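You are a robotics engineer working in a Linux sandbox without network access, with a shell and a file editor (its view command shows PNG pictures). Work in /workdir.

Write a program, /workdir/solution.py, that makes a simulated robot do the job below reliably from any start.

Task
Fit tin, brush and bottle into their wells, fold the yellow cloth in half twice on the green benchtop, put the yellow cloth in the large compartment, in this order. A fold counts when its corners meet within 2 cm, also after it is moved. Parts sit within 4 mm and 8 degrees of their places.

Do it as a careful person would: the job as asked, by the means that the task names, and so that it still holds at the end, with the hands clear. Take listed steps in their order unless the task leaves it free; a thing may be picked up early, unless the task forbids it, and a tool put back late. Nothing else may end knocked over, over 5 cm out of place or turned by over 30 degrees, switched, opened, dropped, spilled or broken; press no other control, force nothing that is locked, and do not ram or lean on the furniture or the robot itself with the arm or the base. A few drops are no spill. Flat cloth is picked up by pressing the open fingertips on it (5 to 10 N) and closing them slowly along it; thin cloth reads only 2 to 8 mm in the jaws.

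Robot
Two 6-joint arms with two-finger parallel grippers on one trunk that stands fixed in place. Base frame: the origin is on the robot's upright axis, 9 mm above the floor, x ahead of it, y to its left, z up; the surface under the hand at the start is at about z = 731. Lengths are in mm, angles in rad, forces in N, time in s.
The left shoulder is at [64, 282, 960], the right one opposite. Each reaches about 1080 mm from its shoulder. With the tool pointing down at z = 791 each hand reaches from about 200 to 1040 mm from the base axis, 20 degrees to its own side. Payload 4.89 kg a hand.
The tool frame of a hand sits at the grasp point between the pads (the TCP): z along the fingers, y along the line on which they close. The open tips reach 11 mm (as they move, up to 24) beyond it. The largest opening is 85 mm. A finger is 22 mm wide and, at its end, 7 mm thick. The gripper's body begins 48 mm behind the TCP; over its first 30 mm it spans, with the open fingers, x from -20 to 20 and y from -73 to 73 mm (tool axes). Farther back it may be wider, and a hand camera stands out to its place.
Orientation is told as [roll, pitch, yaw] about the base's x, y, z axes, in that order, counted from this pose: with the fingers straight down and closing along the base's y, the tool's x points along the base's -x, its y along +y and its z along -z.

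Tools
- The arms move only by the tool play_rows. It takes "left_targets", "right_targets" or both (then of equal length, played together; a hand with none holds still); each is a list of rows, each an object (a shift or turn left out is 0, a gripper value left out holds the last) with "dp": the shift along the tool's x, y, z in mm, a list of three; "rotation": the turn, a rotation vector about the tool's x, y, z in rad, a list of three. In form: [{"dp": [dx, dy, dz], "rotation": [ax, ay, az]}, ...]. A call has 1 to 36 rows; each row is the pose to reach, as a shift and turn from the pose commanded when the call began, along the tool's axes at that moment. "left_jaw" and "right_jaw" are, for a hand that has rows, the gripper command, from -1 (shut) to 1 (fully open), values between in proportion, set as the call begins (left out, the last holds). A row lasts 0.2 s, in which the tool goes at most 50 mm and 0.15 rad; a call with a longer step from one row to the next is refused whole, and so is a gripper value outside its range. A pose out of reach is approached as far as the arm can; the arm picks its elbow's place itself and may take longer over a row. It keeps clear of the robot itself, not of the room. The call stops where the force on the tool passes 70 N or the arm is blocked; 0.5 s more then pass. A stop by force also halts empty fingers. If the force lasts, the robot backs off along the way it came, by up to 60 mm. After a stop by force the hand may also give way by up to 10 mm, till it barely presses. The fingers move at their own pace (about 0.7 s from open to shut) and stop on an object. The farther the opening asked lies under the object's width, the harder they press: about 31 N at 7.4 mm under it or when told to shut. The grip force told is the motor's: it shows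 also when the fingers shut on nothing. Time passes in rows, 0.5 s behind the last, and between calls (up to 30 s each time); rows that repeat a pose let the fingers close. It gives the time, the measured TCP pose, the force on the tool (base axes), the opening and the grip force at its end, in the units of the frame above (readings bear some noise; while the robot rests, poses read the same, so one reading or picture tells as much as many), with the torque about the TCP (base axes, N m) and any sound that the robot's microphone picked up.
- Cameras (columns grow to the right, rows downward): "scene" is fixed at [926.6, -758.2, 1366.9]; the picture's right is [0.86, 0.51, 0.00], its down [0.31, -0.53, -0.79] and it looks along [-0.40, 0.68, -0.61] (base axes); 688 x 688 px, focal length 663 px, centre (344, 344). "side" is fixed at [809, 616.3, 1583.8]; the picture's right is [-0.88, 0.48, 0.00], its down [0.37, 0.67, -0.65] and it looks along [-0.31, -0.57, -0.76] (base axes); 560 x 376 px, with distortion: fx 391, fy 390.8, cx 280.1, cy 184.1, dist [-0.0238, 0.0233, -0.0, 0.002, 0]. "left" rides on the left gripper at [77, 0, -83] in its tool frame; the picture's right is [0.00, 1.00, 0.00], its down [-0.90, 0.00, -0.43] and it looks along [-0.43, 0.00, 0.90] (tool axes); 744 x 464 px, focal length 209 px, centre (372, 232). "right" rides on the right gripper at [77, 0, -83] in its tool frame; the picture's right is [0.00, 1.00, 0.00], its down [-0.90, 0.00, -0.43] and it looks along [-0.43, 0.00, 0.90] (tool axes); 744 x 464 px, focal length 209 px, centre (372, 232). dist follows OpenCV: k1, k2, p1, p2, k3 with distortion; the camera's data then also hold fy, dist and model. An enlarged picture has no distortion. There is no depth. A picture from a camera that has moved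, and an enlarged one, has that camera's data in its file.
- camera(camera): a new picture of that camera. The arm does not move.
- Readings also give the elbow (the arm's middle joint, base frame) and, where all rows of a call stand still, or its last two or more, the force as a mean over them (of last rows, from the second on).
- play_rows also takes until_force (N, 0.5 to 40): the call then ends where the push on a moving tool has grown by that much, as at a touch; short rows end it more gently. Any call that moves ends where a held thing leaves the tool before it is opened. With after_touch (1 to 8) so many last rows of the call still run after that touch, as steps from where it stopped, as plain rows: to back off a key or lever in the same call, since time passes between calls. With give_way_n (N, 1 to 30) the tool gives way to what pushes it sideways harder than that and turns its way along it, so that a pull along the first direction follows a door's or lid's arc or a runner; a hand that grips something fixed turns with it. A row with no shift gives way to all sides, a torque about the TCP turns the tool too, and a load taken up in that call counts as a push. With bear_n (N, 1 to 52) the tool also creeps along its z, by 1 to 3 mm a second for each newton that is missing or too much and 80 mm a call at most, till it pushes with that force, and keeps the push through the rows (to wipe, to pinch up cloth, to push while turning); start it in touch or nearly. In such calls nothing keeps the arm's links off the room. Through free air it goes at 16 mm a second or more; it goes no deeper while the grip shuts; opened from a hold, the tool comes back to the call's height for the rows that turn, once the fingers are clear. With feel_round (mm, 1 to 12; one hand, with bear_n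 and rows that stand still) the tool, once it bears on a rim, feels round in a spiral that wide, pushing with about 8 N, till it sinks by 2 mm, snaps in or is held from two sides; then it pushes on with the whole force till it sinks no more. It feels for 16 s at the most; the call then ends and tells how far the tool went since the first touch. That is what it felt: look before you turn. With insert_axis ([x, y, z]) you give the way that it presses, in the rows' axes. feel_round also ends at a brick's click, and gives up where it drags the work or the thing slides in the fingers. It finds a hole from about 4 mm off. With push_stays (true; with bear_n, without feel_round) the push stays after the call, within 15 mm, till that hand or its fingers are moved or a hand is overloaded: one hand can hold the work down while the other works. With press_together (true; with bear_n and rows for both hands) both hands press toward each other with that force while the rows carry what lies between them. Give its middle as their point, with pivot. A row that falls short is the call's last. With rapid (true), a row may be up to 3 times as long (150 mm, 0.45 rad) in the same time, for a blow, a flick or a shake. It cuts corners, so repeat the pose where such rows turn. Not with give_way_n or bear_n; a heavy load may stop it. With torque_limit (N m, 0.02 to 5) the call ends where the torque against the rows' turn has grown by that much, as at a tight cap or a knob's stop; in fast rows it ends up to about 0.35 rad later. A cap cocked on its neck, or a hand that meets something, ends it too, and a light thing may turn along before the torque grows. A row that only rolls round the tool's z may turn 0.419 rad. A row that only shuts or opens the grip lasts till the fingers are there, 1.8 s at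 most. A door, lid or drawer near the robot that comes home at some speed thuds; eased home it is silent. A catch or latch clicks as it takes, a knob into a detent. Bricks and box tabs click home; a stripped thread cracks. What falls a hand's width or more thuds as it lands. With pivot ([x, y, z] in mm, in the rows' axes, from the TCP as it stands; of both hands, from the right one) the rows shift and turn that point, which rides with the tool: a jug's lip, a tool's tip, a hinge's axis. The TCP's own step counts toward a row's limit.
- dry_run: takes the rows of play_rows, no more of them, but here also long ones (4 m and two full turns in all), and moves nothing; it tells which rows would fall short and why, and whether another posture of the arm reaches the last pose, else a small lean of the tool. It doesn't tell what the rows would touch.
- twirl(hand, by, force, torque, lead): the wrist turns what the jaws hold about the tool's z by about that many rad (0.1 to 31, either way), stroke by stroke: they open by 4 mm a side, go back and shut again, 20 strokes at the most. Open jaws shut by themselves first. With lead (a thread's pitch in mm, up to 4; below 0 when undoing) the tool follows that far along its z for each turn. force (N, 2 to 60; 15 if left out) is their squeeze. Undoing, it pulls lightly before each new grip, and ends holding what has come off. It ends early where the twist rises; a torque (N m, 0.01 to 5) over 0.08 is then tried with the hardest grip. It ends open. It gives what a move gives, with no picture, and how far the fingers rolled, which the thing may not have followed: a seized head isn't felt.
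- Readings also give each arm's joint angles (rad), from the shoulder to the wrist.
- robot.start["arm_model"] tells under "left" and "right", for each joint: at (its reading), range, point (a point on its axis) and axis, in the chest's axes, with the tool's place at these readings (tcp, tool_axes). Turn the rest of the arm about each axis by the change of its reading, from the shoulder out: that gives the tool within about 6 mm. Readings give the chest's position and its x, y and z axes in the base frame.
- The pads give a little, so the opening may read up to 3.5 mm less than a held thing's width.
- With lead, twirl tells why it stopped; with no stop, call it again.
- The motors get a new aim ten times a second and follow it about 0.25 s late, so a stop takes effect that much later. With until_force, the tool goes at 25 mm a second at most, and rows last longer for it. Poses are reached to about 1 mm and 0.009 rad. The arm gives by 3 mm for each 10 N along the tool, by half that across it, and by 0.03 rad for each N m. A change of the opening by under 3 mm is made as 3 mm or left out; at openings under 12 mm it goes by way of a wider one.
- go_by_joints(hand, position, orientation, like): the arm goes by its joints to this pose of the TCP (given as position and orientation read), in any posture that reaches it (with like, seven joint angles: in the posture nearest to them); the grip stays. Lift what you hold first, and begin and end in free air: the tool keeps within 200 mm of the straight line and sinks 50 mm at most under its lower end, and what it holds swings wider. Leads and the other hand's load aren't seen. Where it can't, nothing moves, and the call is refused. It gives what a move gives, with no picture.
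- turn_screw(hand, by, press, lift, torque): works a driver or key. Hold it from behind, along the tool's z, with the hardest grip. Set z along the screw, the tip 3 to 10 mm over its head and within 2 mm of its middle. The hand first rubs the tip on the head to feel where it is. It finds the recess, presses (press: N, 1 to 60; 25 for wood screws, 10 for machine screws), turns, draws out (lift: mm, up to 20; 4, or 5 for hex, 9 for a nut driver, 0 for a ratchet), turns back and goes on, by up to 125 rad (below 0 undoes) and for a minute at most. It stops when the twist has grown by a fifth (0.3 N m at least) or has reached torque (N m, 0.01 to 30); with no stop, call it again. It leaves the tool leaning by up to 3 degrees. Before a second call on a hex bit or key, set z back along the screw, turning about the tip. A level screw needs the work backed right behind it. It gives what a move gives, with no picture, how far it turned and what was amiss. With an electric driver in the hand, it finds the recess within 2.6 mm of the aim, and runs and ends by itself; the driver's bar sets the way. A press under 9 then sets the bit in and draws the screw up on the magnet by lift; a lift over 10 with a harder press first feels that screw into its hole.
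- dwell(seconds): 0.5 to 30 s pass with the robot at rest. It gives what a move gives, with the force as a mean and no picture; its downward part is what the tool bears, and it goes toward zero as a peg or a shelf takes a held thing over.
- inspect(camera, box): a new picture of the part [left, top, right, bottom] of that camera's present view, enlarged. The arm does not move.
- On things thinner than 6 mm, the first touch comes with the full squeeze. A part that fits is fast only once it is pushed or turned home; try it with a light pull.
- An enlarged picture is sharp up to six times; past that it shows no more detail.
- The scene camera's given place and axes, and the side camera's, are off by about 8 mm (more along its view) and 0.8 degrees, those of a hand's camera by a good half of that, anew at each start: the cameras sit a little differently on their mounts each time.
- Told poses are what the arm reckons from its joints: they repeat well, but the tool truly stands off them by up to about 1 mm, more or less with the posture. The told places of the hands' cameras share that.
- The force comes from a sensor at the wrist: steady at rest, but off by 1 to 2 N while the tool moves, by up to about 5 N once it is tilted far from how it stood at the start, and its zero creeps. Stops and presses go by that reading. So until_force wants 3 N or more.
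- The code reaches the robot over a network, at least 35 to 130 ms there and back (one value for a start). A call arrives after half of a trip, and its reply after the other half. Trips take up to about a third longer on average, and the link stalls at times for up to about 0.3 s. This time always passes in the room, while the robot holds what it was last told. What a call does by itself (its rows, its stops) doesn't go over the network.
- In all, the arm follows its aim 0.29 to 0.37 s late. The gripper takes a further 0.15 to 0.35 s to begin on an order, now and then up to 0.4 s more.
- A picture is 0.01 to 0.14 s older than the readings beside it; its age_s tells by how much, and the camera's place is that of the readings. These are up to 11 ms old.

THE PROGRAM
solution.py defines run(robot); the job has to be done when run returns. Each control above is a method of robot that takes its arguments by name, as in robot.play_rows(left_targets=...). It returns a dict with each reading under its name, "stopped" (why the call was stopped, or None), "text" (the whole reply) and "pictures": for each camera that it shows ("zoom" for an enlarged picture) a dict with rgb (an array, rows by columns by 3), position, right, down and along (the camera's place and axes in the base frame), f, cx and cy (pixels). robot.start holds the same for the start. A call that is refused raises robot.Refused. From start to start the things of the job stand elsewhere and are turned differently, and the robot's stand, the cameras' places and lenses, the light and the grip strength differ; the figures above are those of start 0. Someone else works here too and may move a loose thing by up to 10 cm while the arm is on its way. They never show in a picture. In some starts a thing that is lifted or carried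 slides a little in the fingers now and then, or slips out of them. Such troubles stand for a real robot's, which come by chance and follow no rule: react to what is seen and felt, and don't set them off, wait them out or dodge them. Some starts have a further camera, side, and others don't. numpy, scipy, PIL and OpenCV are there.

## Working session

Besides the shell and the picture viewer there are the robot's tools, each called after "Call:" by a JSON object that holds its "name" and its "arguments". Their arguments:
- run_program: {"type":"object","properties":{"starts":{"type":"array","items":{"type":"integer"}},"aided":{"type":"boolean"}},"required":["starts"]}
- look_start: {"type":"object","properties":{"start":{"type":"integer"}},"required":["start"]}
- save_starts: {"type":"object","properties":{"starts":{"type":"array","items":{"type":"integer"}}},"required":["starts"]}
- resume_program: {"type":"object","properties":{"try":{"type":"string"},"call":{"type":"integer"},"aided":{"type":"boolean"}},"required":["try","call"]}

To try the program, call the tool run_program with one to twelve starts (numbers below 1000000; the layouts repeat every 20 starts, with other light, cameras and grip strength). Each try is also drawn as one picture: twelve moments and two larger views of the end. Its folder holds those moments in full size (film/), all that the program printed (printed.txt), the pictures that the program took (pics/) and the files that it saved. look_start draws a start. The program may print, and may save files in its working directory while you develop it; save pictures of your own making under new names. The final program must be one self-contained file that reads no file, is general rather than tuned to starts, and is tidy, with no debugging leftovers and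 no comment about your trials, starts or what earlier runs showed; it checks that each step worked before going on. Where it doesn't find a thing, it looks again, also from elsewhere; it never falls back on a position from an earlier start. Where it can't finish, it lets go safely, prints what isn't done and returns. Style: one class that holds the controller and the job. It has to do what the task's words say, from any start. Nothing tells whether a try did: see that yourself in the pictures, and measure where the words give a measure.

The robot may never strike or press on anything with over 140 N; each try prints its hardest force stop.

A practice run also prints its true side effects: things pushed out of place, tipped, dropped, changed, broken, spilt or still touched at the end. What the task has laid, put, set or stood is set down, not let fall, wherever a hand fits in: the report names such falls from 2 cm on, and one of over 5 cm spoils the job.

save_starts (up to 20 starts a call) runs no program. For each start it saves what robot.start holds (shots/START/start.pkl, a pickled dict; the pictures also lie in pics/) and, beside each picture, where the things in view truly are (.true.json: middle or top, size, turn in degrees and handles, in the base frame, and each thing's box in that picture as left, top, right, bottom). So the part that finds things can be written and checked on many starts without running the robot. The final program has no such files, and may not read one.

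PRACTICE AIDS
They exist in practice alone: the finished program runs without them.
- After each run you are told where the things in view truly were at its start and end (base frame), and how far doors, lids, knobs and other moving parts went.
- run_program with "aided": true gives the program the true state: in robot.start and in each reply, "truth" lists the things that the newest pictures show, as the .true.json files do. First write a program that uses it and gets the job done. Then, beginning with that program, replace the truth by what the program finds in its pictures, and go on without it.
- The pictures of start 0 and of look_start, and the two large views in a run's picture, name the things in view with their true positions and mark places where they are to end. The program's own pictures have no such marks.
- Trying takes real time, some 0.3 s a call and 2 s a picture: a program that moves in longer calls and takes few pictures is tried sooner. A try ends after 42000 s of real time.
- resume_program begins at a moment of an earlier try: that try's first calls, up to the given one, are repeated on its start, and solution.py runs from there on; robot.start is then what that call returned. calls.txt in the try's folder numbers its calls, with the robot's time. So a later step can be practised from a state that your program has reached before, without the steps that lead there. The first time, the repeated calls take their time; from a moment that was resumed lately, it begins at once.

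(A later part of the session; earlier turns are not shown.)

```bash
cd /workdir && cat src/30_survey* src/40_parts*
```

```text
    # ---------------------------------------------------- bench and box

    def survey(self):
        """Finds the bench, its height and the box, and calibrates both hand cameras on the box."""
        lookouts = {hand: pose((500, SIDE[hand] * 260), self.bench_z + 330, 0.0, (0.15, 0)) for hand in HANDS}
        self.move(lookouts, jaws={hand: OPEN for hand in HANDS}, rest=1)
        views = [self.look(hand) for hand in HANDS]
        self.map_bench(views)
        self.feel_bench(views)
        self.map_bench(views)
        self.box = self.search("the box", self.spot_box, views, "right")
        self.travel("right", self.vantage("right", self.box[:2], 330), OPEN, rest=1)
        self.box = self.search("the box", self.spot_box, [self.look("right")], "right")
        for hand in ("right", "left"):
            if not any(self.calibrate(hand) for _ in range(3)):
                raise RuntimeError(f"the {hand} camera could not be calibrated")
        self.map_bench([self.calibrated(view) for view in views])
        self.take_stock()

    def bare_bench(self, views):
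        plans = [self.plan_view(view, (750, 0), (550, 1000), self.bench_z, 4.0) for view in views]
        bare = np.any([self.tints(colours)["bench"] for colours, _ in plans], axis=0)
        return ndimage.binary_opening(bare, iterations=2), plans[0][1]

    def map_bench(self, views):
        patches = self.blobs(*self.bare_bench(views), least=150000)
        if not patches:
            raise RuntimeError("the green benchtop was not found")
        self.bench = cv2.convexHull(patches[0])[:, 0]

    def feel_bench(self, views):
        """Finds the bench's height by touching it in its widest bare area."""
        bare, points = self.bare_bench(views)
        room = ndimage.distance_transform_edt(bare) * (norm(points - self.arm_base("right")) < 820)
        spot = points[np.unravel_index(room.argmax(), room.shape)]
        self.travel("right", pose(spot, self.bench_z + 100, self.arm_bearing("right", spot)), opening=0)
        if not self.touch_down("right", self.bench_z - 20, step=5):
            raise RuntimeError("the benchtop was not felt")
        self.bench_z = self.where("right")[2] - tip_length(self.opening("right"))
        self.rise("right", 130)

    def search(self, name, spot, views=(), first="left"):
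        """What `spot` finds in the given views or, failing that, in new ones from all over the bench."""
        for view in views:
            found = spot(view)
            if found is not None:
                return found
        for x, y, yaw in ((400, 250, 0), (650, 200, 0), (480, 480, 0), (700, 0, 1.2), (700, 400, -1.2)):
            for hand in (first, OTHER[first]):
                self.travel(hand, self.vantage(hand, vec(x, SIDE[hand] * y), 400, yaw), OPEN, rest=1)
                found = spot(self.look(hand))
                if found is not None:
                    return found
        raise RuntimeError(f"{name} was not found")

    def spot_box(self, view):
        """The rough place of the insert: a pale warm rectangle with the dark compartment beside it."""
        z = self.bench_z + INSERT_HEIGHT
        colours, points = self.plan_view(view, *BENCH_AREA, z, 2.0)
        tints = self.tints(colours)
        for patch in self.blobs(tints["warm"] & ~tints["dark"], points, least=7000):
            middle, short, long = extent(patch)
            if not (62 < norm(short) < 105 and 175 < norm(long) < 240):
                continue
            for angle in (bearing(short), bearing(-short)):
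                place = vec(*middle, angle)
                floor = self.plan_view(view, placed((-120, 0), place), 40, z, 4.0)[0]
                if self.tints(floor)["dark"].mean() > 0.6 and not self.tints(floor)["bench"].mean() > 0.2:
                    return place
        return None

    def insert_outline(self):
        wells = [self.outline(part["well_half"], (0, part["well"]), inward=True)
                 for name, part in PARTS.items() if name not in self.seated]
        return np.vstack([self.outline(INSERT_HALF)] + wells)

    def look_at_insert(self, hand):
        return self.look(hand, self.insert_top(25), self.bench_z + INSERT_HEIGHT)

    def fit_insert(self, view, rough):
        image, z = view["image"][..., 0], self.bench_z + INSERT_HEIGHT
        starts = [self.fit_outline(view, image, self.outline(INSERT_HALF), rough, z, (14, 6))[:2],
                  self.fit_outline(view, image, self.insert_outline(), rough, z, (7,))[:2]]
        return max((self.fit_outline(view, image, self.insert_outline(), *start, (3, 2)) for start in starts),
                   key=lambda fit: fit[3])

    def calibrate(self, hand):
        """Finds how the camera sits on the hand from views of the insert with the wrist turned."""
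        views = []
        for twist, height in ((-1.5, 290), (0.0, 330), (1.5, 290), (0.0, 190)):
            yaw = self.arm_bearing(hand, self.box) + twist
            near = hand == "right"
            self.travel(hand, self.vantage(hand, self.box[:2], height + (0 if near else 70), yaw,
                                           spare=25 if near else 70), OPEN, rest=2)
            views.append(self.look_at_insert(hand))
        z, outline = self.bench_z + INSERT_HEIGHT, self.insert_outline()
        start = guess = np.append(np.zeros(6), self.box)
        box_trust = vec(0.01, 0.01, 1.0) if hand == "right" else vec(3.0, 3.0, 300.0)
        trust = np.concatenate([[0.6] * 3, [300.0] * 3, box_trust])
        for _ in range(2):
            edges = [self.fit_insert(self.calibrated(view), guess[6:])[2] for view in views]

            def errors(x):
                return np.concatenate([self.edge_errors(self.remounted(dict(view, **view["told"]), x[:6]),
                                                        found, outline, x[6:], z)
                                       for view, found in zip(views, edges)])

            def weighed(x):
                misses = errors(x)
                return np.append(misses / np.sqrt(np.hypot(1, misses / 0.4)), trust * (x - start) * 0.3)

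            guess = least_squares(weighed, guess, x_scale=[1, 1, 1, 0.005, 0.005, 0.005, 1, 1, 0.01]).x
            self.mount[hand] = guess[:6]
        if np.median(abs(errors(guess)).reshape(len(views), -1), axis=1).max() > 0.8:
            self.mount[hand] = np.zeros(6)
            self.box = self.search("the box", self.spot_box, [self.look(hand)], "right")
            return False
        if hand == "right":
            self.box = guess[6:]
        return True

    def measure_box(self):
        """Measures the box afresh from above its insert."""
        for _ in range(4):
            yaw = self.easy_yaw("right", self.box, self.box[2])
            self.travel("right", self.vantage("right", self.box[:2], 240, yaw), OPEN, rest=2)
            view = self.look_at_insert("right")
            place, z, _, share = self.fit_insert(view, self.box)
            if share > 0.5 and abs(z - self.bench_z - INSERT_HEIGHT) < 4:
                self.box = place
                return
            self.box = self.search("the box", self.spot_box, [self.look("right")], "right")
        raise RuntimeError("the box could not be measured")


    # ------------------------------------------------------- finding the parts

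    def box_outline(self, margin=0.0):
        return placed(rectangle(np.add(BOX_HALF, margin)) + BOX_MIDDLE, self.box)

    def insert_top(self, margin=0.0):
        return placed(rectangle(np.add(INSERT_HALF, margin)), self.box)

    def well(self, name):
        return vec(*placed((0, PARTS[name]["well"]), self.box), self.box[2] + np.pi / 2)

    def ground(self, xy):
        """The height of the insert, the compartment's floor or the bench, whichever lies at xy."""
        if depth_inside(self.insert_top(3), xy) > 0:
            return INSERT_HEIGHT
        return FLOOR_HEIGHT if depth_inside(self.box_outline(), xy) > 0 else 0.0

    def cloth_patches(self, colours, points, share):
        """The outlines of the large patches on the bench that are at least `share` as yellow as the yellowest."""
        tints = self.tints(colours)
        warm = tints["warm"] & ~tints["red"] & self.region(self.bench, points) & ~self.region(self.insert_top(2), points)
        levels = np.sort(tints["yellowness"][warm & ~tints["dark"]])[::-1]
        count = int(5000 / (points[1, 0, 0] - points[0, 0, 0]) ** 2)
        if len(levels) <= count:
            return []
        yellow = warm & (tints["yellowness"] > share * max(levels[count], 0.42))
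        return self.blobs(ndimage.binary_opening(yellow), points, least=5000)

    def shows_lid(self, colours, points):
        return bool(self.blobs(self.tints(colours)["red"] & self.region(self.bench, points), points, least=500))

    def part_mask(self, name, colours, points):
        """The cells of a part's colour. The tin has a red lid and a pale bottom; the brush's wood is
        warm like cloth and insert, but redder."""
        tints = self.tints(colours)
        if name == "tin":
            return tints["red" if self.shows_lid(colours, points) else "pale"]
        if name == "bottle":
            return tints["blue"]
        wood = tints["warm"] & (tints["redness"] < 0.66) & (norm(points - self.places["tin"][:2]) > 30)
        insert = self.region(self.insert_top(8), points)
        wood &= ~insert | (tints["redness"] > np.percentile(np.append(tints["redness"][wood & insert], 1), 40) + 0.06)
        for patch in self.cloth_patches(colours, points, 0.72):
            wood &= ~ndimage.binary_dilation(self.region(patch, points), iterations=2)
        return wood

    def spot_part(self, name, view, near=None):
        """The rough place of a part in a view, by its colour and shape. It has to stand free and show
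        clearly, unless it is looked for `near` the place where it should be."""
        part, cell = PARTS[name], 2.0
        middle, half, foot, best = (*BENCH_AREA, 0, 0.58) if near is None else (near[:2], 150, self.ground(near), 0.3)
        colours, points = self.plan_view(view, middle, half, self.bench_z + foot + part["outline_z"], cell)
        mask, on_bench = self.part_mask(name, colours, points), self.region(self.bench, points)
        if near is None and name == "brush":
            patches = ndimage.label(self.tints(colours)["warm"] & on_bench)[0]
            mask &= np.bincount(patches.ravel())[patches] * cell ** 2 < 7000
        allowed = ndimage.binary_erosion(on_bench, iterations=10)
        allowed &= ~self.tints(self.plan_view(view, middle, half, self.bench_z + foot, cell)[0])["bench"]
        offsets, found = np.dstack(np.mgrid[-28:29, -28:29]) * cell, None
        for angle in np.arange(0, np.pi, np.pi / 18) if name == "brush" else (0.0,):
            beyond = (abs(turned(offsets, -angle)) - part["half"]).max(axis=-1) if name == "brush" \
                else norm(offsets) - part["half"][0]
            inner, ring = beyond < -1, (beyond > 3) & (beyond < 12)
            score = cv2.filter2D(np.float32(mask), -1, inner / inner.sum() - 0.9 * ring / ring.sum()) * allowed
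            if score.max() > best:
                best, found = score.max(), vec(*points[np.unravel_index(score.argmax(), score.shape)], angle)
        return found

    def search_part(self, name, views=()):
        self.places[name] = self.search("the " + name, lambda view: self.spot_part(name, view), views)

    def take_stock(self):
        """Notes from above where the loose parts and the crumpled cloth lie."""
        self.travel("left", self.vantage("left", vec(450, 130), 450, 0.0), OPEN, rest=1)
        views = [self.look("left")]
        self.heap = self.search("the cloth", self.spot_cloth, views)[::4]
        for name in PARTS:
            self.search_part(name, views)

    def obstacles(self, but):
        """Points [x, y, height] along the rims of everything on the bench but one part."""
        rims = [(resampled(self.box_outline(), 8), INSERT_HEIGHT), (resampled(self.insert_top(), 8), INSERT_HEIGHT),
                (self.heap, HEAP_HEIGHT)]
        for name, part in PARTS.items():
            shape = self.outline((max(part["half"][0], part["width"] / 2), part["width"] / 2))[:, :2]
            if name in self.seated:
                rims.append((placed(shape, self.well(name)), INSERT_HEIGHT - WELL_DEPTH + part["height"]))
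            elif name != but:
                rims.append((placed(shape, self.places[name]), part["height"]))
        return np.vstack([np.column_stack([points, np.full(len(points), height)]) for points, height in rims])

    def finger_room(self, name, xy, yaw):
        """The least gap between the open hand, about to take a part, and the things around it."""
        things = self.obstacles(name)
        over_tips = things[:, 2] - self.ground(xy) - PARTS[name]["tips"]
        hand_half = np.column_stack([np.full(len(things), 14.0),
                                     PARTS[name]["width"] / 2 + np.interp(over_tips, [15, 60], [18, 42])])
        beyond = abs(turned(things[:, :2] - xy, -yaw)) - hand_half
        return beyond.max(axis=1)[over_tips > -3].min(initial=35.0)

    def grasp_yaw(self, hand, name, place):
        if name == "brush":
            return self.easy_yaw(hand, place, place[2])
        straight = self.arm_bearing(hand, place)
        return straight + max(np.arange(-1.5, 1.6, 0.15),
                              key=lambda twist: self.finger_room(name, place[:2], straight + twist) - 3 * abs(twist))

    def look_at_part(self, hand, name, place):
        return self.look(hand, rectangle((65, 65)) + place[:2], self.bench_z + self.ground(place) + PARTS[name]["outline_z"])

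    def locate(self, name):
        """Brings the camera of a hand that can take a part straight over it. Gives that hand."""
        for attempt in range(9):
            rough = self.places[name]
            hand = "right" if self.spare_reach("right", pose(rough, self.bench_z + 135)) > 25 else self.handier(rough)
            self.travel(hand, self.vantage(hand, rough[:2], 215 + self.ground(rough), self.grasp_yaw(hand, name, rough), 5),
                        OPEN, rest=2)
            self.places[name] = self.spot_part(name, self.look(hand), rough)
            if self.places[name] is not None and norm((self.places[name] - rough)[:2]) < 12:
                return hand
            if self.places[name] is None or attempt % 3 == 2:
                self.search_part(name)
        raise RuntimeError(f"the {name} could not be located")

    def fit_part(self, name, view, rough, foot):
        """The exact place of a part that stands upright at the height `foot`, or None if it does not."""
        part, image = PARTS[name], view["image"]
        shade = image[..., 2] - image[..., 0] if name == "bottle" else image[..., 0] - image[..., 1]
        expected = self.bench_z + foot + part["outline_z"]
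        place, z, _, share = self.fit_outline(view, shade, self.outline(part["half"]), rough, expected, (8, 4, 2))
        return place if share > 0.82 and abs(z - expected) < 5 else None

    def lying_place(self, name, view, rough):
        """For a part that has fallen over, where to grip it and the direction of its foot; else None."""
        colours, points = self.plan_view(view, rough[:2], 60, self.bench_z + self.ground(rough) + 22, 1.0)
        if name == "tin":
            return None if self.shows_lid(colours, points) else vec(*rough[:2], self.grasp_yaw(view["hand"], name, rough))
        patches = self.blobs(self.part_mask(name, colours, points), points, least=120)
        if name == "bottle" and len(patches) > 1:
            label, cap = (extent(patch)[0] for patch in patches[:2])
            return vec(*(label + 0.25 * (cap - label)), bearing(label - cap))
        if name == "brush" and self.ground(rough) == 0:
            across = heading(rough[2] + np.pi / 2)
            along, aside = np.moveaxis(turned(points - rough[:2], -rough[2]), -1, 0)
            brown = self.tints(colours)["warm"] & (colours.max(axis=-1) < 0.7)
            bristles = aside[brown & (abs(along) < 25) & (abs(aside) < 28)]
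            if len(bristles) > 350:
                return vec(*rough[:2], bearing(np.copysign(1, bristles.mean()) * across))
        return None

    # ------------------------------------------------------- fitting the parts

    def holds(self, hand):
        return self.asked[hand] == 0 and self.opening(hand) > 15

    def holds_squarely(self, hand, name):
        return self.holds(hand) and abs(self.opening(hand) + 1 - PARTS[name]["width"]) < 3.5

    def take(self, hand, name, view, grasp, shape):
        """Grips a part at the place `grasp`, unless a last look shows that it no longer lies as it did in
        `view`. Tells whether it is held."""
        ground, width = self.bench_z + self.ground(grasp), shape["width"]
        opening = min(width + 16, OPEN)
        over = pose(grasp, ground + shape["height"] + 14 + tip_length(opening), grasp[2])
        self.move({hand: [at_height(over, self.where(hand)[2]), at_height(over, over[2] + 20)]}, jaws={hand: opening})
        self.settle(hand, over)
        was, now = (self.plan_view(seen, grasp[:2], 45, ground + shape["outline_z"], 1.0) for seen in (view, self.look(hand)))
        if self.tints(now[0])["bench"][self.part_mask(name, *was)].mean() > 0.3:
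            return False
        if not self.touch_down(hand, ground + shape["tips"] + tip_length(width), force=6):
            self.grip({hand: 0}, rows=6)
        if not self.holds(hand) and shape["height"] < 40:
            self.nudge(hand, name, grasp)
        return self.holds(hand)

    def nudge(self, hand, name, place):
        """Presses on a low part that could not be gripped and draws it away from what is in the fingers' way."""
        things = self.obstacles(name)[:, :2]
        way = max(map(heading, np.arange(0, 2 * np.pi, 0.4)), key=lambda d: norm(things - place[:2] - 8 * d).min())
        self.rise(hand, 100, step=20)
        self.grip({hand: 0})
        self.touch_down(hand, self.bench_z + 40)
        self.move({hand: self.where(hand) + pose(35 * way, 0)}, step=5, bear_n=4)
        self.rise(hand, 130)

    def let_go(self, hand):
        self.grip({hand: min(self.opening(hand) + 11, OPEN)})
        self.move({hand: drawn_back(self.where(hand), 60)}, step=20)

    def clear_height(self, name, start, end):
        """How high a carried part's foot has to be on the way from start to end."""
        things = self.obstacles(name)
        share = np.clip((things[:, :2] - start) @ (end - start) / max(norm(end - start) ** 2, 1), 0, 1)
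        distance = norm(things[:, :2] - start - share[:, None] * (end - start))
        below = np.interp(distance, [60, 61, 110, 111], [0, 45, 70, 500])
        return max((things[:, 2] - below).max(), 0) + CARRYING_HEIGHT

    def lowest_way(self, hand, name, goal):
        """The poses that carry a part to over `goal` as near the bench as the things on it allow."""
        start = self.where(hand)
        routes = [[start, goal]]
        for share in (0.0, 0.3, 0.6, 0.85, 1.0):
            for aside in (-180, -110, 110, 180):
                via = start + (goal - start) * share
                via[:2] += aside * turned(unit((goal - start)[:2]), np.pi / 2)
                if depth_inside(self.bench, via) > 70 and self.spare_reach(hand, via) > 30:
                    routes.append([start, via, goal])

        def lifted(route):
            stops = np.vstack([route[0]] + [np.linspace(a, b, int(norm((b - a)[:2]) / 30) + 2)[1:]
                                            for a, b in zip(route, route[1:])])
            legs = [self.clear_height(name, a[:2], b[:2]) for a, b in zip(stops, stops[1:])]
            stops[:, 2] = goal[2] + np.maximum(legs[:1] + legs, legs + legs[-1:])
            return stops

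        return min(map(lifted, routes), key=lambda way: np.sum((way[:, 2] - goal[2] + 10) ** 2))

    def carry(self, hand, name, goal):
        """Carries a part to over `goal`, a pose at which its foot would stand on the bench. Before it is
        raised over anything, the hand feels whether it has slid down. Tells whether it got there."""
        way = self.lowest_way(hand, name, goal)
        low = way[:, 2] < goal[2] + CARRYING_HEIGHT + 1
        for i, leg in enumerate(np.split(way, np.flatnonzero(low[:-1] & ~low[1:]) + 1)):
            if i and self.touch_down(hand, goal[2] + 5):
                return False
            if not (self.move({hand: leg}, step=30, until_force=8) and self.holds(hand)):
                return False
        return True

    def bare_spot(self, name, near, hands, room):
        """The spot nearest to `near` that these hands reach and that has `room` around it."""
        things = self.obstacles(name)[:, :2]

        def merit(xy):
            reach = min(self.spare_reach(hand, pose(xy, self.bench_z + 135)) for hand in hands)
            free = min(norm(things - xy).min(), depth_inside(self.bench, xy), -depth_inside(self.box_outline(), xy))
            return min(reach, free, room) - 0.02 * norm(xy - near[:2])

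        return max((vec(x, y) for x in range(360, 900, 25) for y in range(-600, 400, 25)), key=merit)

    def set_aside(self, hand, name, standing):
        """Sets a held part on a bare spot that the right hand reaches. At the height `standing` of the
        hand, its foot is about level with the bench."""
        here = self.where(hand)
        spot = self.bare_spot(name, here, {hand, "right"}, 110)
        yaw = self.easy_yaw(hand, spot, self.arm_bearing("right", spot)) if name == "brush" else here[3]
        self.carry(hand, name, pose(spot, standing, yaw))
        if self.holds(hand):
            self.touch_down(hand, standing - 25)

    def stand_up(self, hand, name, view, lying):
        """Takes a fallen part to a bare spot and turns it upright there."""
        shape, straight = FALLEN[name], self.arm_bearing(hand, lying)
        grasp = vec(*lying[:2], straight + np.clip(wrap(lying[2] - straight), -2.9, 2.9))
        if not self.take(hand, name, view, grasp, shape):
            return
        spot, to_pads = self.bare_spot(name, lying, [hand], 160), tip_length(shape["width"]) - 9

        def leaning(height, lean):
            return drawn_back(pose(spot, self.bench_z + height, yaw, lean * heading(yaw)), to_pads)

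        for yaw in self.arm_bearing(hand, spot) + SIDE[hand] * vec(2.2, 2.7, -2.8, -2.4, 1.7):
            turn = [leaning(40, 0.5), leaning(52, 0.5 - np.pi / 2)]
            down = leaning(12, 0.45 - np.pi / 2)
            if self.can_move({hand: [leaning(60, 0)] + turn + [down, drawn_back(down, 70), leaning(130, 0)]}):
                break
        arrived = self.carry(hand, name, leaning(15, 0))
        for _ in range(shape["turns"] if arrived else 0):
            self.touch_down(hand, self.bench_z + 15)
            height = drawn_back(self.where(hand), -to_pads)[2] - self.bench_z
            self.grip({hand: min(shape["width"] + 8, OPEN)})
            self.move({hand: leaning(height + 2, 0.5)}, until_force=15)
            self.grip({hand: 0})
            self.move({hand: turn}, until_force=15)
        if self.holds(hand):
            self.touch_down(hand, self.bench_z + 15)
        self.places[name] = vec(*self.fingertips(hand)[:2], yaw)
        self.let_go(hand)

    def lower_into_well(self, name, standing):
        """Brings the part in the right hand to its well and lowers it in; failing that, sets it down again."""
        well = self.well(name)
        goal = pose(well, standing, self.easy_yaw("right", well, well[2]))
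        on_rim = standing + INSERT_HEIGHT
        if self.carry("right", name, goal):
            self.settle("right", at_height(goal, on_rim + 12))
            self.touch_down("right", on_rim - WELL_DEPTH - 4, step=2.5)
            if self.where("right")[2] > on_rim - 3 and self.holds_squarely("right", name):
                self.grip({"right": 0}, bear_n=8, feel_round=4)
            if self.where("right")[2] > on_rim - 3 and self.holds_squarely("right", name):
                self.set_aside("right", name, self.where("right")[2] - INSERT_HEIGHT + 5)
        elif self.holds("right"):
            self.touch_down("right", standing - 4)

    def sits_in_well(self, name):
        well, foot = self.well(name), INSERT_HEIGHT - WELL_DEPTH
        yaw = self.easy_yaw("right", well, well[2])
        self.travel("right", self.vantage("right", well[:2], 215 + foot, yaw), OPEN, rest=2)
        place = self.fit_part(name, self.look_at_part("right", name, well), well, foot)
        return place is not None and norm((place - well)[:2]) < 2.5

    def fit_into_well(self, name):
        part = PARTS[name]
        for _ in range(12):
            self.measure_box()
            if norm((self.places[name] - self.well(name))[:2]) < 25 and self.sits_in_well(name):
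                self.seated.append(name)
                return
            hand = self.locate(name)
            rough = self.places[name]
            view, foot = self.look_at_part(hand, name, rough), self.ground(rough)
            exact = self.fit_part(name, view, rough, foot)
            lying = self.lying_place(name, view, rough) if exact is None or name == "tin" else None
            place, askew = rough if exact is None else exact, exact is None and foot > 0
            if lying is not None:
                self.stand_up(hand, name, view, lying)
            elif self.take(hand, name, view, vec(*place[:2], self.grasp_yaw(hand, name, place)),
                           dict(part, tips=5.0) if askew else part):
                standing = self.where(hand)[2] - foot
                if hand == "right" and not askew and self.holds_squarely(hand, name):
                    self.lower_into_well(name, standing)
                else:
                    self.set_aside(hand, name, standing + askew * WELL_DEPTH)
                self.places[name] = self.where(hand)[[0, 1, 3]]
                self.let_go(hand)
        raise RuntimeError(f"the {name} would not go into its well")
```

```bash
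cd /workdir && cat src/50_spread*
```

```text
    # ------------------------------------------------------ spreading the cloth

    def choose_stage(self):
        """The place for the spread cloth: on the bench, clear of the box and in reach of both hands."""
        angle, half = wrap(bearing(extent(self.bench)[2]) - np.pi / 2, np.pi), CLOTH_SIDE / 2

        def merit(stage):
            square = placed(rectangle((half, half)), stage)
            on_bench = min(depth_inside(self.bench, corner) for corner in square)
            off_box = -max(depth_inside(square, point) for point in resampled(self.box_outline(), 20))
            reach = min(self.spare_reach(hand, self.tip_pose(placed((ahead, SIDE[hand] * 130), stage), 0, 0, lean))
                        for hand in HANDS for ahead, lean in ((half, (0, 0)), (-half, LAYING_LEAN * heading(angle))))
            reach = min(reach, self.spare_reach("left", self.tip_pose(placed((half - RIDGE_INSET, 0), stage), 0, 0)))
            return 3 * min(on_bench - 30, 0) + min(2 * (off_box - 100), 0.1 * (100 - off_box)) + min(reach, 60)

        places = [vec(*turned((x, y), angle), angle) for x in range(400, 760, 10) for y in range(-200, 300, 20)]
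        self.stage = max(places, key=merit)

    def stage_corners(self):
        return placed(rectangle((CLOTH_SIDE / 2, CLOTH_SIDE / 2)), self.stage)

    def spot_cloth(self, view, area=BENCH_AREA, cell=2.0, share=0.5):
        """The cloth's outline in a view."""
        patches = self.cloth_patches(*self.plan_view(view, *area, self.bench_z + 3, cell), share)
        if not patches:
            return None
        return resampled(ndimage.gaussian_filter1d(resampled(patches[0], 1.0), 1.5, axis=0, mode="wrap"), 2.0)

    def see_cloth(self, expected):
        """The cloth's outline from above, and that view; `expected` holds points around which it should lie."""
        for _ in range(6):
            middle, short, long = extent(expected)
            hand = "left" if self.has_cloth("right") else self.handier(middle)
            period = np.pi if norm(long) > norm(short) + 60 else np.pi / 2
            self.travel(hand, self.vantage(hand, middle, np.clip(norm(short) + 170, 330, 500),
                                           self.easy_yaw(hand, middle, bearing(short), period)), OPEN, rest=2)
            view = self.look(hand)
            expected = outline = self.spot_cloth(view)
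            if outline is None:
                expected = self.search("the cloth", self.spot_cloth)
                continue
            pixels = self.project(view, outline, self.bench_z) / view["centre"]
            if pixels.min() > 0.03 and pixels[:, 0].max() < 1.97 and pixels[:, 1].max() < 1.02:
                view = self.look(hand, outline + 30 * unit(outline - outline.mean(axis=0)), self.bench_z)
                sharper = self.spot_cloth(view, area_around(outline, 25), 1.0, share=0.2)
                return outline if sharper is None else sharper, view
        raise RuntimeError("the cloth could not be seen whole")

    @staticmethod
    def bends(outline, reach):
        """How far the outline turns left at each point, and its outward direction, over `reach` points."""
        ahead, behind = unit(np.roll(outline, -reach, axis=0) - outline), unit(outline - np.roll(outline, reach, axis=0))
        return wrap(bearing(ahead.T) - bearing(behind.T)), unit(turned(ahead + behind, -np.pi / 2))

    def cloth_tips(self, outline):
        """The outline's points that could be corners: index and how much each looks like a true one."""
        fine, middle, wide = (self.bends(outline, reach)[0] for reach in (5, 12, 22))
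        sharpness = fine + middle
        peaks = (sharpness == ndimage.maximum_filter1d(sharpness, 25, mode="wrap")) & (middle > 0.6)
        likeness = -abs(middle - 1.6) - 0.6 * abs(wide - 1.6) - 1.5 * np.maximum(1.3 - fine, 0)
        return [(index, likeness[index]) for index in np.flatnonzero(peaks)]

    def hold_pairs(self, outline):
        """Pairs of outline points to lift the cloth by, those first that look like the ends of one hem."""
        tips, pairs, count = self.cloth_tips(outline), [], len(outline)
        notches = np.maximum(-self.bends(outline, 6)[0] - 0.15, 0) / 6
        for first, first_likeness in tips:
            for second, second_likeness in tips:
                between = np.arange(first, first + (second - first) % count) % count
                length = 2.0 * len(between)
                hem = np.interp(length - CLOTH_SIDE, [-150, -40, -8, 15, 70], [-1.5, -0.6, 0, 0, -1.5])
                hem = max(hem - notches[between].sum(), -2)
                repeated = all(norm(outline[[first, second]] - spot).min() < 60 for spot in self.let_go_at)
                if 140 < norm(outline[first] - outline[second]) < CLOTH_SIDE + 40:
                    pairs.append((first_likeness + second_likeness + hem - 0.7 * repeated, first, second))
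        return [list(pair[1:]) for pair in sorted(pairs, reverse=True)]

    def wall_distance(self, xy):
        """How far a point is from the box's walls and its insert."""
        return min(abs(depth_inside(self.box_outline(), xy)), -depth_inside(self.insert_top(), xy))

    def pinch_pose(self, hand, point, outward, inset, away_from=None):
        """The pose whose jaws close across the cloth's rim at a point, or None if the hand cannot work there."""
        xy, across = point - inset * outward, turned(outward, np.pi / 2)
        yaw = self.easy_yaw(hand, xy, bearing(across))
        if away_from is not None and norm(away_from - xy) < 230 and heading(yaw) @ unit(away_from - xy) < -0.2:
            yaw = self.easy_yaw(hand, xy, yaw + np.pi, 2 * np.pi)
        q = self.reaching(hand, xy, 0, yaw, across=across)
        clear = self.wall_distance(xy) > 45 and depth_inside(self.bench, xy) > 15
        return q if clear and self.spare_reach(hand, q) > 10 and abs(q[3] - yaw) < 0.01 else None

    def approaches(self, grips):
        near = all(norm((self.where(hand) - q)[:3]) < 60 for hand, q in grips.items())
        return {hand: ([] if near else self.way_to(hand, drawn_back(q, 100))) + [drawn_back(q, 35)]
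                for hand, q in grips.items()}

    def press_on(self, grips, gap, force):
        """Sets the fingertips down at these poses and presses them on the cloth."""
        self.withdraw(*(hand for hand in HANDS if hand not in grips))
        self.move(self.approaches(grips), jaws=dict.fromkeys(grips, gap))
        self.move({hand: drawn_back(q, 6) for hand, q in grips.items()}, step=5, until_force=5)
        self.grip(dict.fromkeys(grips, gap), rows=6, bear_n=force)

    def pinch(self, grips, gap, force=7):
        """Presses the open fingertips on the cloth and shuts them. Gives the hands that hold it."""
        self.press_on(grips, gap, force)
        if force > 7:
            self.grip(dict.fromkeys(grips, 20), bear_n=force)
            self.grip(dict.fromkeys(grips, 20), rows=6, bear_n=5)
        if not self.grip(dict.fromkeys(grips, 0), rows=7, bear_n=min(force, 7)):
            self.grip(dict.fromkeys(grips, 0), bear_n=min(force, 7))
        return [hand for hand in grips if self.has_cloth(hand)]

    def has_cloth(self, hand, thinnest=1.0):
        return self.asked[hand] == 0 and thinnest < self.opening(hand) < 30

    def way_off(self, hand):
        """Poses that draw the fingers back and up, straightening the hand where that eases the arm."""
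        q = drawn_back(self.where(hand), 50)
        ways = [[pose(q, q[2], q[3], share * q[4:]), pose(q, max(q[2], self.bench_z + 130), q[3], share ** 4 * q[4:])]
                for share in (1.0, 0.8)]
        return max(ways, key=lambda way: min(self.spare_reach(hand, way[-1]), 60))

    def draw_off(self, hands):
        self.move({hand: self.way_off(hand) for hand in hands}, step=17)

    def release(self, hands):
        """Opens the jaws a little and draws the fingers off the cloth."""
        self.grip(dict.fromkeys(hands, 24))
        self.draw_off(hands)

    def trail(self, hand, start, end, height):
        """Draws the cloth in one hand from over start down to end, and lets go."""
        yaw = self.where(hand)[3]
        self.move({hand: [self.reaching(hand, self.fingertips(hand)[:2], height, yaw),
                          self.reaching(hand, start, height, yaw), self.reaching(hand, end, 14, yaw)]}, step=25)
        self.release([hand])

    def give_up_hold(self):
        """Lets go with both hands. Cloth that still hangs from a hand is trailed over the stage."""
        holding = [hand for hand in HANDS if self.has_cloth(hand) and self.fingertips(hand)[2] > 50][:1]
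        self.release([hand for hand in HANDS if hand not in holding])
        for hand in holding:
            self.withdraw(OTHER[hand])
            self.trail(hand, placed((0, -SIDE[hand] * 160), self.stage), placed((0, SIDE[hand] * 200), self.stage), 380)

    def lay_out(self):
        """Lifts the cloth by two corners, draws it taut, and lays it on the stage. Tells whether it was laid."""
        splay = np.pi / 4
        half, start = CLOTH_SIDE / 2, {hand: self.fingertips(hand)[:2] for hand in HANDS}
        swing = wrap(self.stage[2] + np.pi / 2 - bearing(start["left"] - start["right"]))
        yaws = {hand: self.where(hand)[3] + swing for hand in HANDS}

        def holding(hand, width, ahead, height, laid=0.0, last_lean=0.0):
            yaw = yaws[hand] + wrap(self.stage[2] + np.pi / 2 - yaws[hand], np.pi) - SIDE[hand] * laid * splay
            lean = (1 - laid) * vec(0, -SIDE[hand] * splay) + laid * last_lean * heading(-SIDE[hand] * splay)
            return self.reaching(hand, placed((ahead, SIDE[hand] * width / 2), self.stage), height, yaw,
                                 turned(lean, self.stage[2]))

        slack = max(norm(start["left"] - start["right"]) - 10, 150)
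        far = half + next((more for more in (90, 70, 50)
                           if all(norm(holding(hand, slack, half + more, 335)[4:]) < 0.95 for hand in HANDS)), 25)
        if self.move({hand: [self.reaching(hand, start[hand], 130, self.where(hand)[3]),
                             holding(hand, slack, far, 335)] for hand in HANDS}, step=25, rest=2):
            self.move({hand: holding(hand, CLOTH_SIDE + 50, far, 335) for hand in HANDS}, step=5, until_force=3)
        taut = norm(self.fingertips("left") - self.fingertips("right"))
        if taut > CLOTH_SIDE + 40 or not all(map(self.has_cloth, HANDS)):
            return False
        stops = ((far - 5, 305, 0), (far - 70, 225, 0.1), (far - 275, 40, 0.9), (25 - half, 15, 1))
        for lean in LAYING_LEAN * vec(1, 0.85, 0.7, 0.45, 0):
            paths = {hand: [holding(hand, taut - 8, *stop, lean) for stop in stops] for hand in HANDS}
            if self.can_move({hand: path + [drawn_back(path[-1], 50)] for hand, path in paths.items()}):
                break
        if not self.move(paths, step=25):
            return False
        self.let_go_at = [self.fingertips(hand)[:2] for hand in HANDS]
        self.release(HANDS)
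        return True

    def lift_and_lay(self, points, outwards):
        """Takes the cloth at two points of its rim and lays it out. Tells whether the hands got there."""
        self.withdraw(*HANDS)
        for order in (1, -1):
            leftward = heading(self.stage[2] + np.pi / 2)
            chosen = dict(zip(HANDS, np.argsort(-points @ leftward)[::order]))
            grips = {hand: self.pinch_pose(hand, points[i], outwards[i], 14, points[1 - i]) for hand, i in chosen.items()}
            if (unit(points[chosen["left"]] - points[chosen["right"]]) @ leftward > -0.35
                    and all(q is not None for q in grips.values()) and self.can_move(self.approaches(grips))):
                break
        else:
            return False
        self.let_go_at = points
        if len(self.pinch(grips, 44)) < 2 or not self.lay_out():
            self.give_up_hold()
        return True

    def loosen(self, outline):
        """One attempt at opening up the crumpled cloth. Gives points around which it lies afterwards."""
        outward, pairs = self.bends(outline, 14)[1], self.hold_pairs(outline)
        for pair in pairs[:1] if norm(outline.mean(axis=0) - self.stage[:2]) > 140 else pairs[:6]:
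            if self.lift_and_lay(outline[pair], outward[pair]):
                return self.stage_corners()
        return self.fetch(outline, pairs[0] if pairs else range(0, len(outline), 10))

    def fetch(self, outline, choices):
        """Drags the cloth onto the stage by the chosen point that leads the way."""
        outward, middle = self.bends(outline, 14)[1], outline.mean(axis=0)
        way = unit(self.stage[:2] - middle)
        for index in sorted(choices, key=lambda i: -outline[i] @ way) + list(np.argsort(-outline @ way)[::8]):
            for hand in sorted(HANDS, key=lambda h: norm(self.arm_base(h) - outline[index])):
                grip = self.pinch_pose(hand, outline[index], outward[index], 14)
                if grip is not None:
                    end = self.stage[:2] + 130 * way
                    if self.pinch({hand: grip}, 44):
                        self.trail(hand, end - 30 * way, end, 25)
                        return outline + 0.6 * (end - outline[index])
                    self.release([hand])
                    return outline
        raise RuntimeError("the cloth lies out of reach")

    def cloth_corners(self, outline, turn=0.0):
        """The corners (near right, far right, far left, near left, on a stage turned by `turn`) of the
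        quadrilateral whose sides fit the outline, and how far the outline strays from it at the most."""
        corners = np.float64(cv2.boxPoints(cv2.minAreaRect(contour(outline))))
        corners = corners[np.argsort(wrap(bearing((corners - corners.mean(axis=0)).T) - self.stage[2] - turn))]
        for _ in range(2):
            normals, offsets = [], []
            for start, end in zip(corners, np.roll(corners, -1, axis=0)):
                along, across = turned(outline - start, -bearing(end - start)).T
                on_side = (abs(along / norm(end - start) - 0.5) < 0.42) & (abs(across) < 45)
                if on_side.sum() < 10:
                    return corners, np.inf
                dx, dy, x, y = cv2.fitLine(contour(outline[on_side]), cv2.DIST_HUBER, 0, 0.01, 0.01)[:, 0]
                normals.append((-dy, dx))
                offsets.append(dx * y - dy * x)
            corners = np.array([np.linalg.lstsq([normals[i - 1], normals[i]], [offsets[i - 1], offsets[i]], rcond=None)[0]
                                for i in range(4)])
        strays = [abs(depth_inside(corners, point)) for point in outline]
        return corners, max(strays + [abs(depth_inside(outline, corner)) for corner in corners])

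    def iron(self, strokes):
        """Flattens curled hems. A stroke is a start and a direction: one fingertip pins the cloth at
        the start while the opening jaws push the other along."""
        grips = {}
        for hand, (start, outward) in strokes.items():
            across = turned(outward, np.pi / 2)
            grips[hand] = self.reaching(hand, start, 0, self.easy_yaw(hand, start, bearing(across)), 0.03 * outward, across)
        if len(grips) > 1 and not self.can_move(self.approaches(grips)):
            for hand in grips:
                self.iron({hand: strokes[hand]})
            return
        self.press_on(grips, 0, force=10)
        for opening in range(10, 71, 10):
            sink = min(tip_length(opening) - tip_length(opening - 10), 0)
            self.move({hand: self.where(hand) + pose(5 * outward, sink) for hand, (_, outward) in strokes.items()},
                      jaws=dict.fromkeys(grips, opening), rest=1, bear_n=10)
        self.move({hand: [self.where(hand) + pose(-2 * outward, 8), self.where(hand) + pose(-12 * outward, 26)]
                   for hand, (_, outward) in strokes.items()}, step=8, jaws=dict.fromkeys(grips, 52), rest=1)
        self.draw_off(grips)

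    def on_stage(self, corners):
        return (norm(corners - self.stage_corners()).max() < 85
                and all(self.wall_distance(corner) > 45 and depth_inside(self.bench, corner) > 0 for corner in corners))

    def curl(self, hand, corner, outward):
        """How high the spread cloth stands up at a far corner, seen from two places, or how far it falls short of it."""
        heights, sight_lines = np.arange(0, 30, 0.5), []
        for inward, height in ((170, 150), (0, 260)):
            eye = corner - turned((0, SIDE[hand] * inward), self.stage[2])
            self.travel(hand, self.vantage(hand, eye, height, self.stage[2]), OPEN, rest=2)
            view = self.look(hand, rectangle((70, 70)) + corner - 30 * outward, self.bench_z)
            outline = self.spot_cloth(view, (corner, 150), 1.0, share=0.2)
            if outline is None:
                return np.inf
            tip = self.project(view, outline[np.argmax(outline @ outward)], self.bench_z + 3)
            sight_lines.append(self.on_plane(view, tip, self.bench_z + heights))
        return max(heights[norm(sight_lines[0] - sight_lines[1]).argmin()], -depth_inside(outline, corner))

    def spread(self, expected):
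        """Works the cloth until it lies flat on the stage. Gives its corners, or None if it would not."""
        ironed, leeway, relaid = np.full(4, np.inf), 0.0, 0
        for _ in range(16):
            outline = self.see_cloth(expected)[0]
            if self.ground(outline.mean(axis=0)) > 0:
                return None
            corners, stray = self.cloth_corners(outline)
            misfit = abs(norm(corners - np.roll(corners, 1, axis=0)) - CLOTH_SIDE - 4)
            bluntness = np.array([-depth_inside(outline, corner) for corner in corners])
            tips = outline[[norm(outline - corner).argmin() for corner in corners]]
            diagonals = unit(corners - corners.mean(axis=0))
            if stray < 60 and misfit.max() < 16 and self.on_stage(corners):
                if (stray < 12 + leeway and bluntness.max() < (6 if np.isinf(ironed[0]) else 8 + leeway)
                        and all(self.curl(hand, corners[i], diagonals[i]) < MOST_CURL + leeway / 2
                                for hand, i in zip(HANDS, (2, 1)))):
                    return corners
                curled = np.flatnonzero((bluntness > 6) & (bluntness < ironed - 3))
                for i in curled:
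                    outward = unit(unit(corners[i] - tips[i]) + diagonals[i])
                    self.iron({self.handier(corners[i]): (corners[i] - max(60, 2 * bluntness[i] + 18) * outward, outward)})
                if len(curled):
                    expected, ironed = corners, bluntness
                    continue
                leeway += 2.0
            expected, ironed = self.stage_corners(), np.full(4, np.inf)
            if stray < 60 and all(misfit < (20, 80, 16, 80)):
                relaid += 1
                hem = [1, 2] if relaid % 4 else [0, 1]  # a rolled hem opens when it hangs lengthwise
                if self.lift_and_lay(tips[hem], diagonals[hem]):
                    continue
            expected = self.loosen(outline)
        return None

    def shake_out(self):
        """Lifts the cloth by its top layer, so that it falls open, and trails it across the stage."""
        for _ in range(4):
            outline = self.see_cloth(self.stage_corners())[0]
            middle, corners = outline.mean(axis=0), self.cloth_corners(outline)[0]
            spots = np.vstack([middle + share * (outline[::8] - middle) for share in (0.2, 0.4, 0.6, 0.8)])
            spot = max(spots, key=lambda xy: min(self.wall_distance(xy) - 15, depth_inside(outline, xy), 35)
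                       - 0.02 * norm(xy - corners[3]))
            hand = self.handier(spot)
            yaw = self.easy_yaw(hand, spot, self.box[2] + np.pi / 4)
            if self.wall_distance(spot) > 38 and self.pinch({hand: self.reaching(hand, spot, self.ground(spot), yaw)}, 50):
                self.trail(hand, placed((0, -SIDE[hand] * 120), self.stage), placed((0, SIDE[hand] * 180), self.stage), 400)
                return
            self.release([hand])
```

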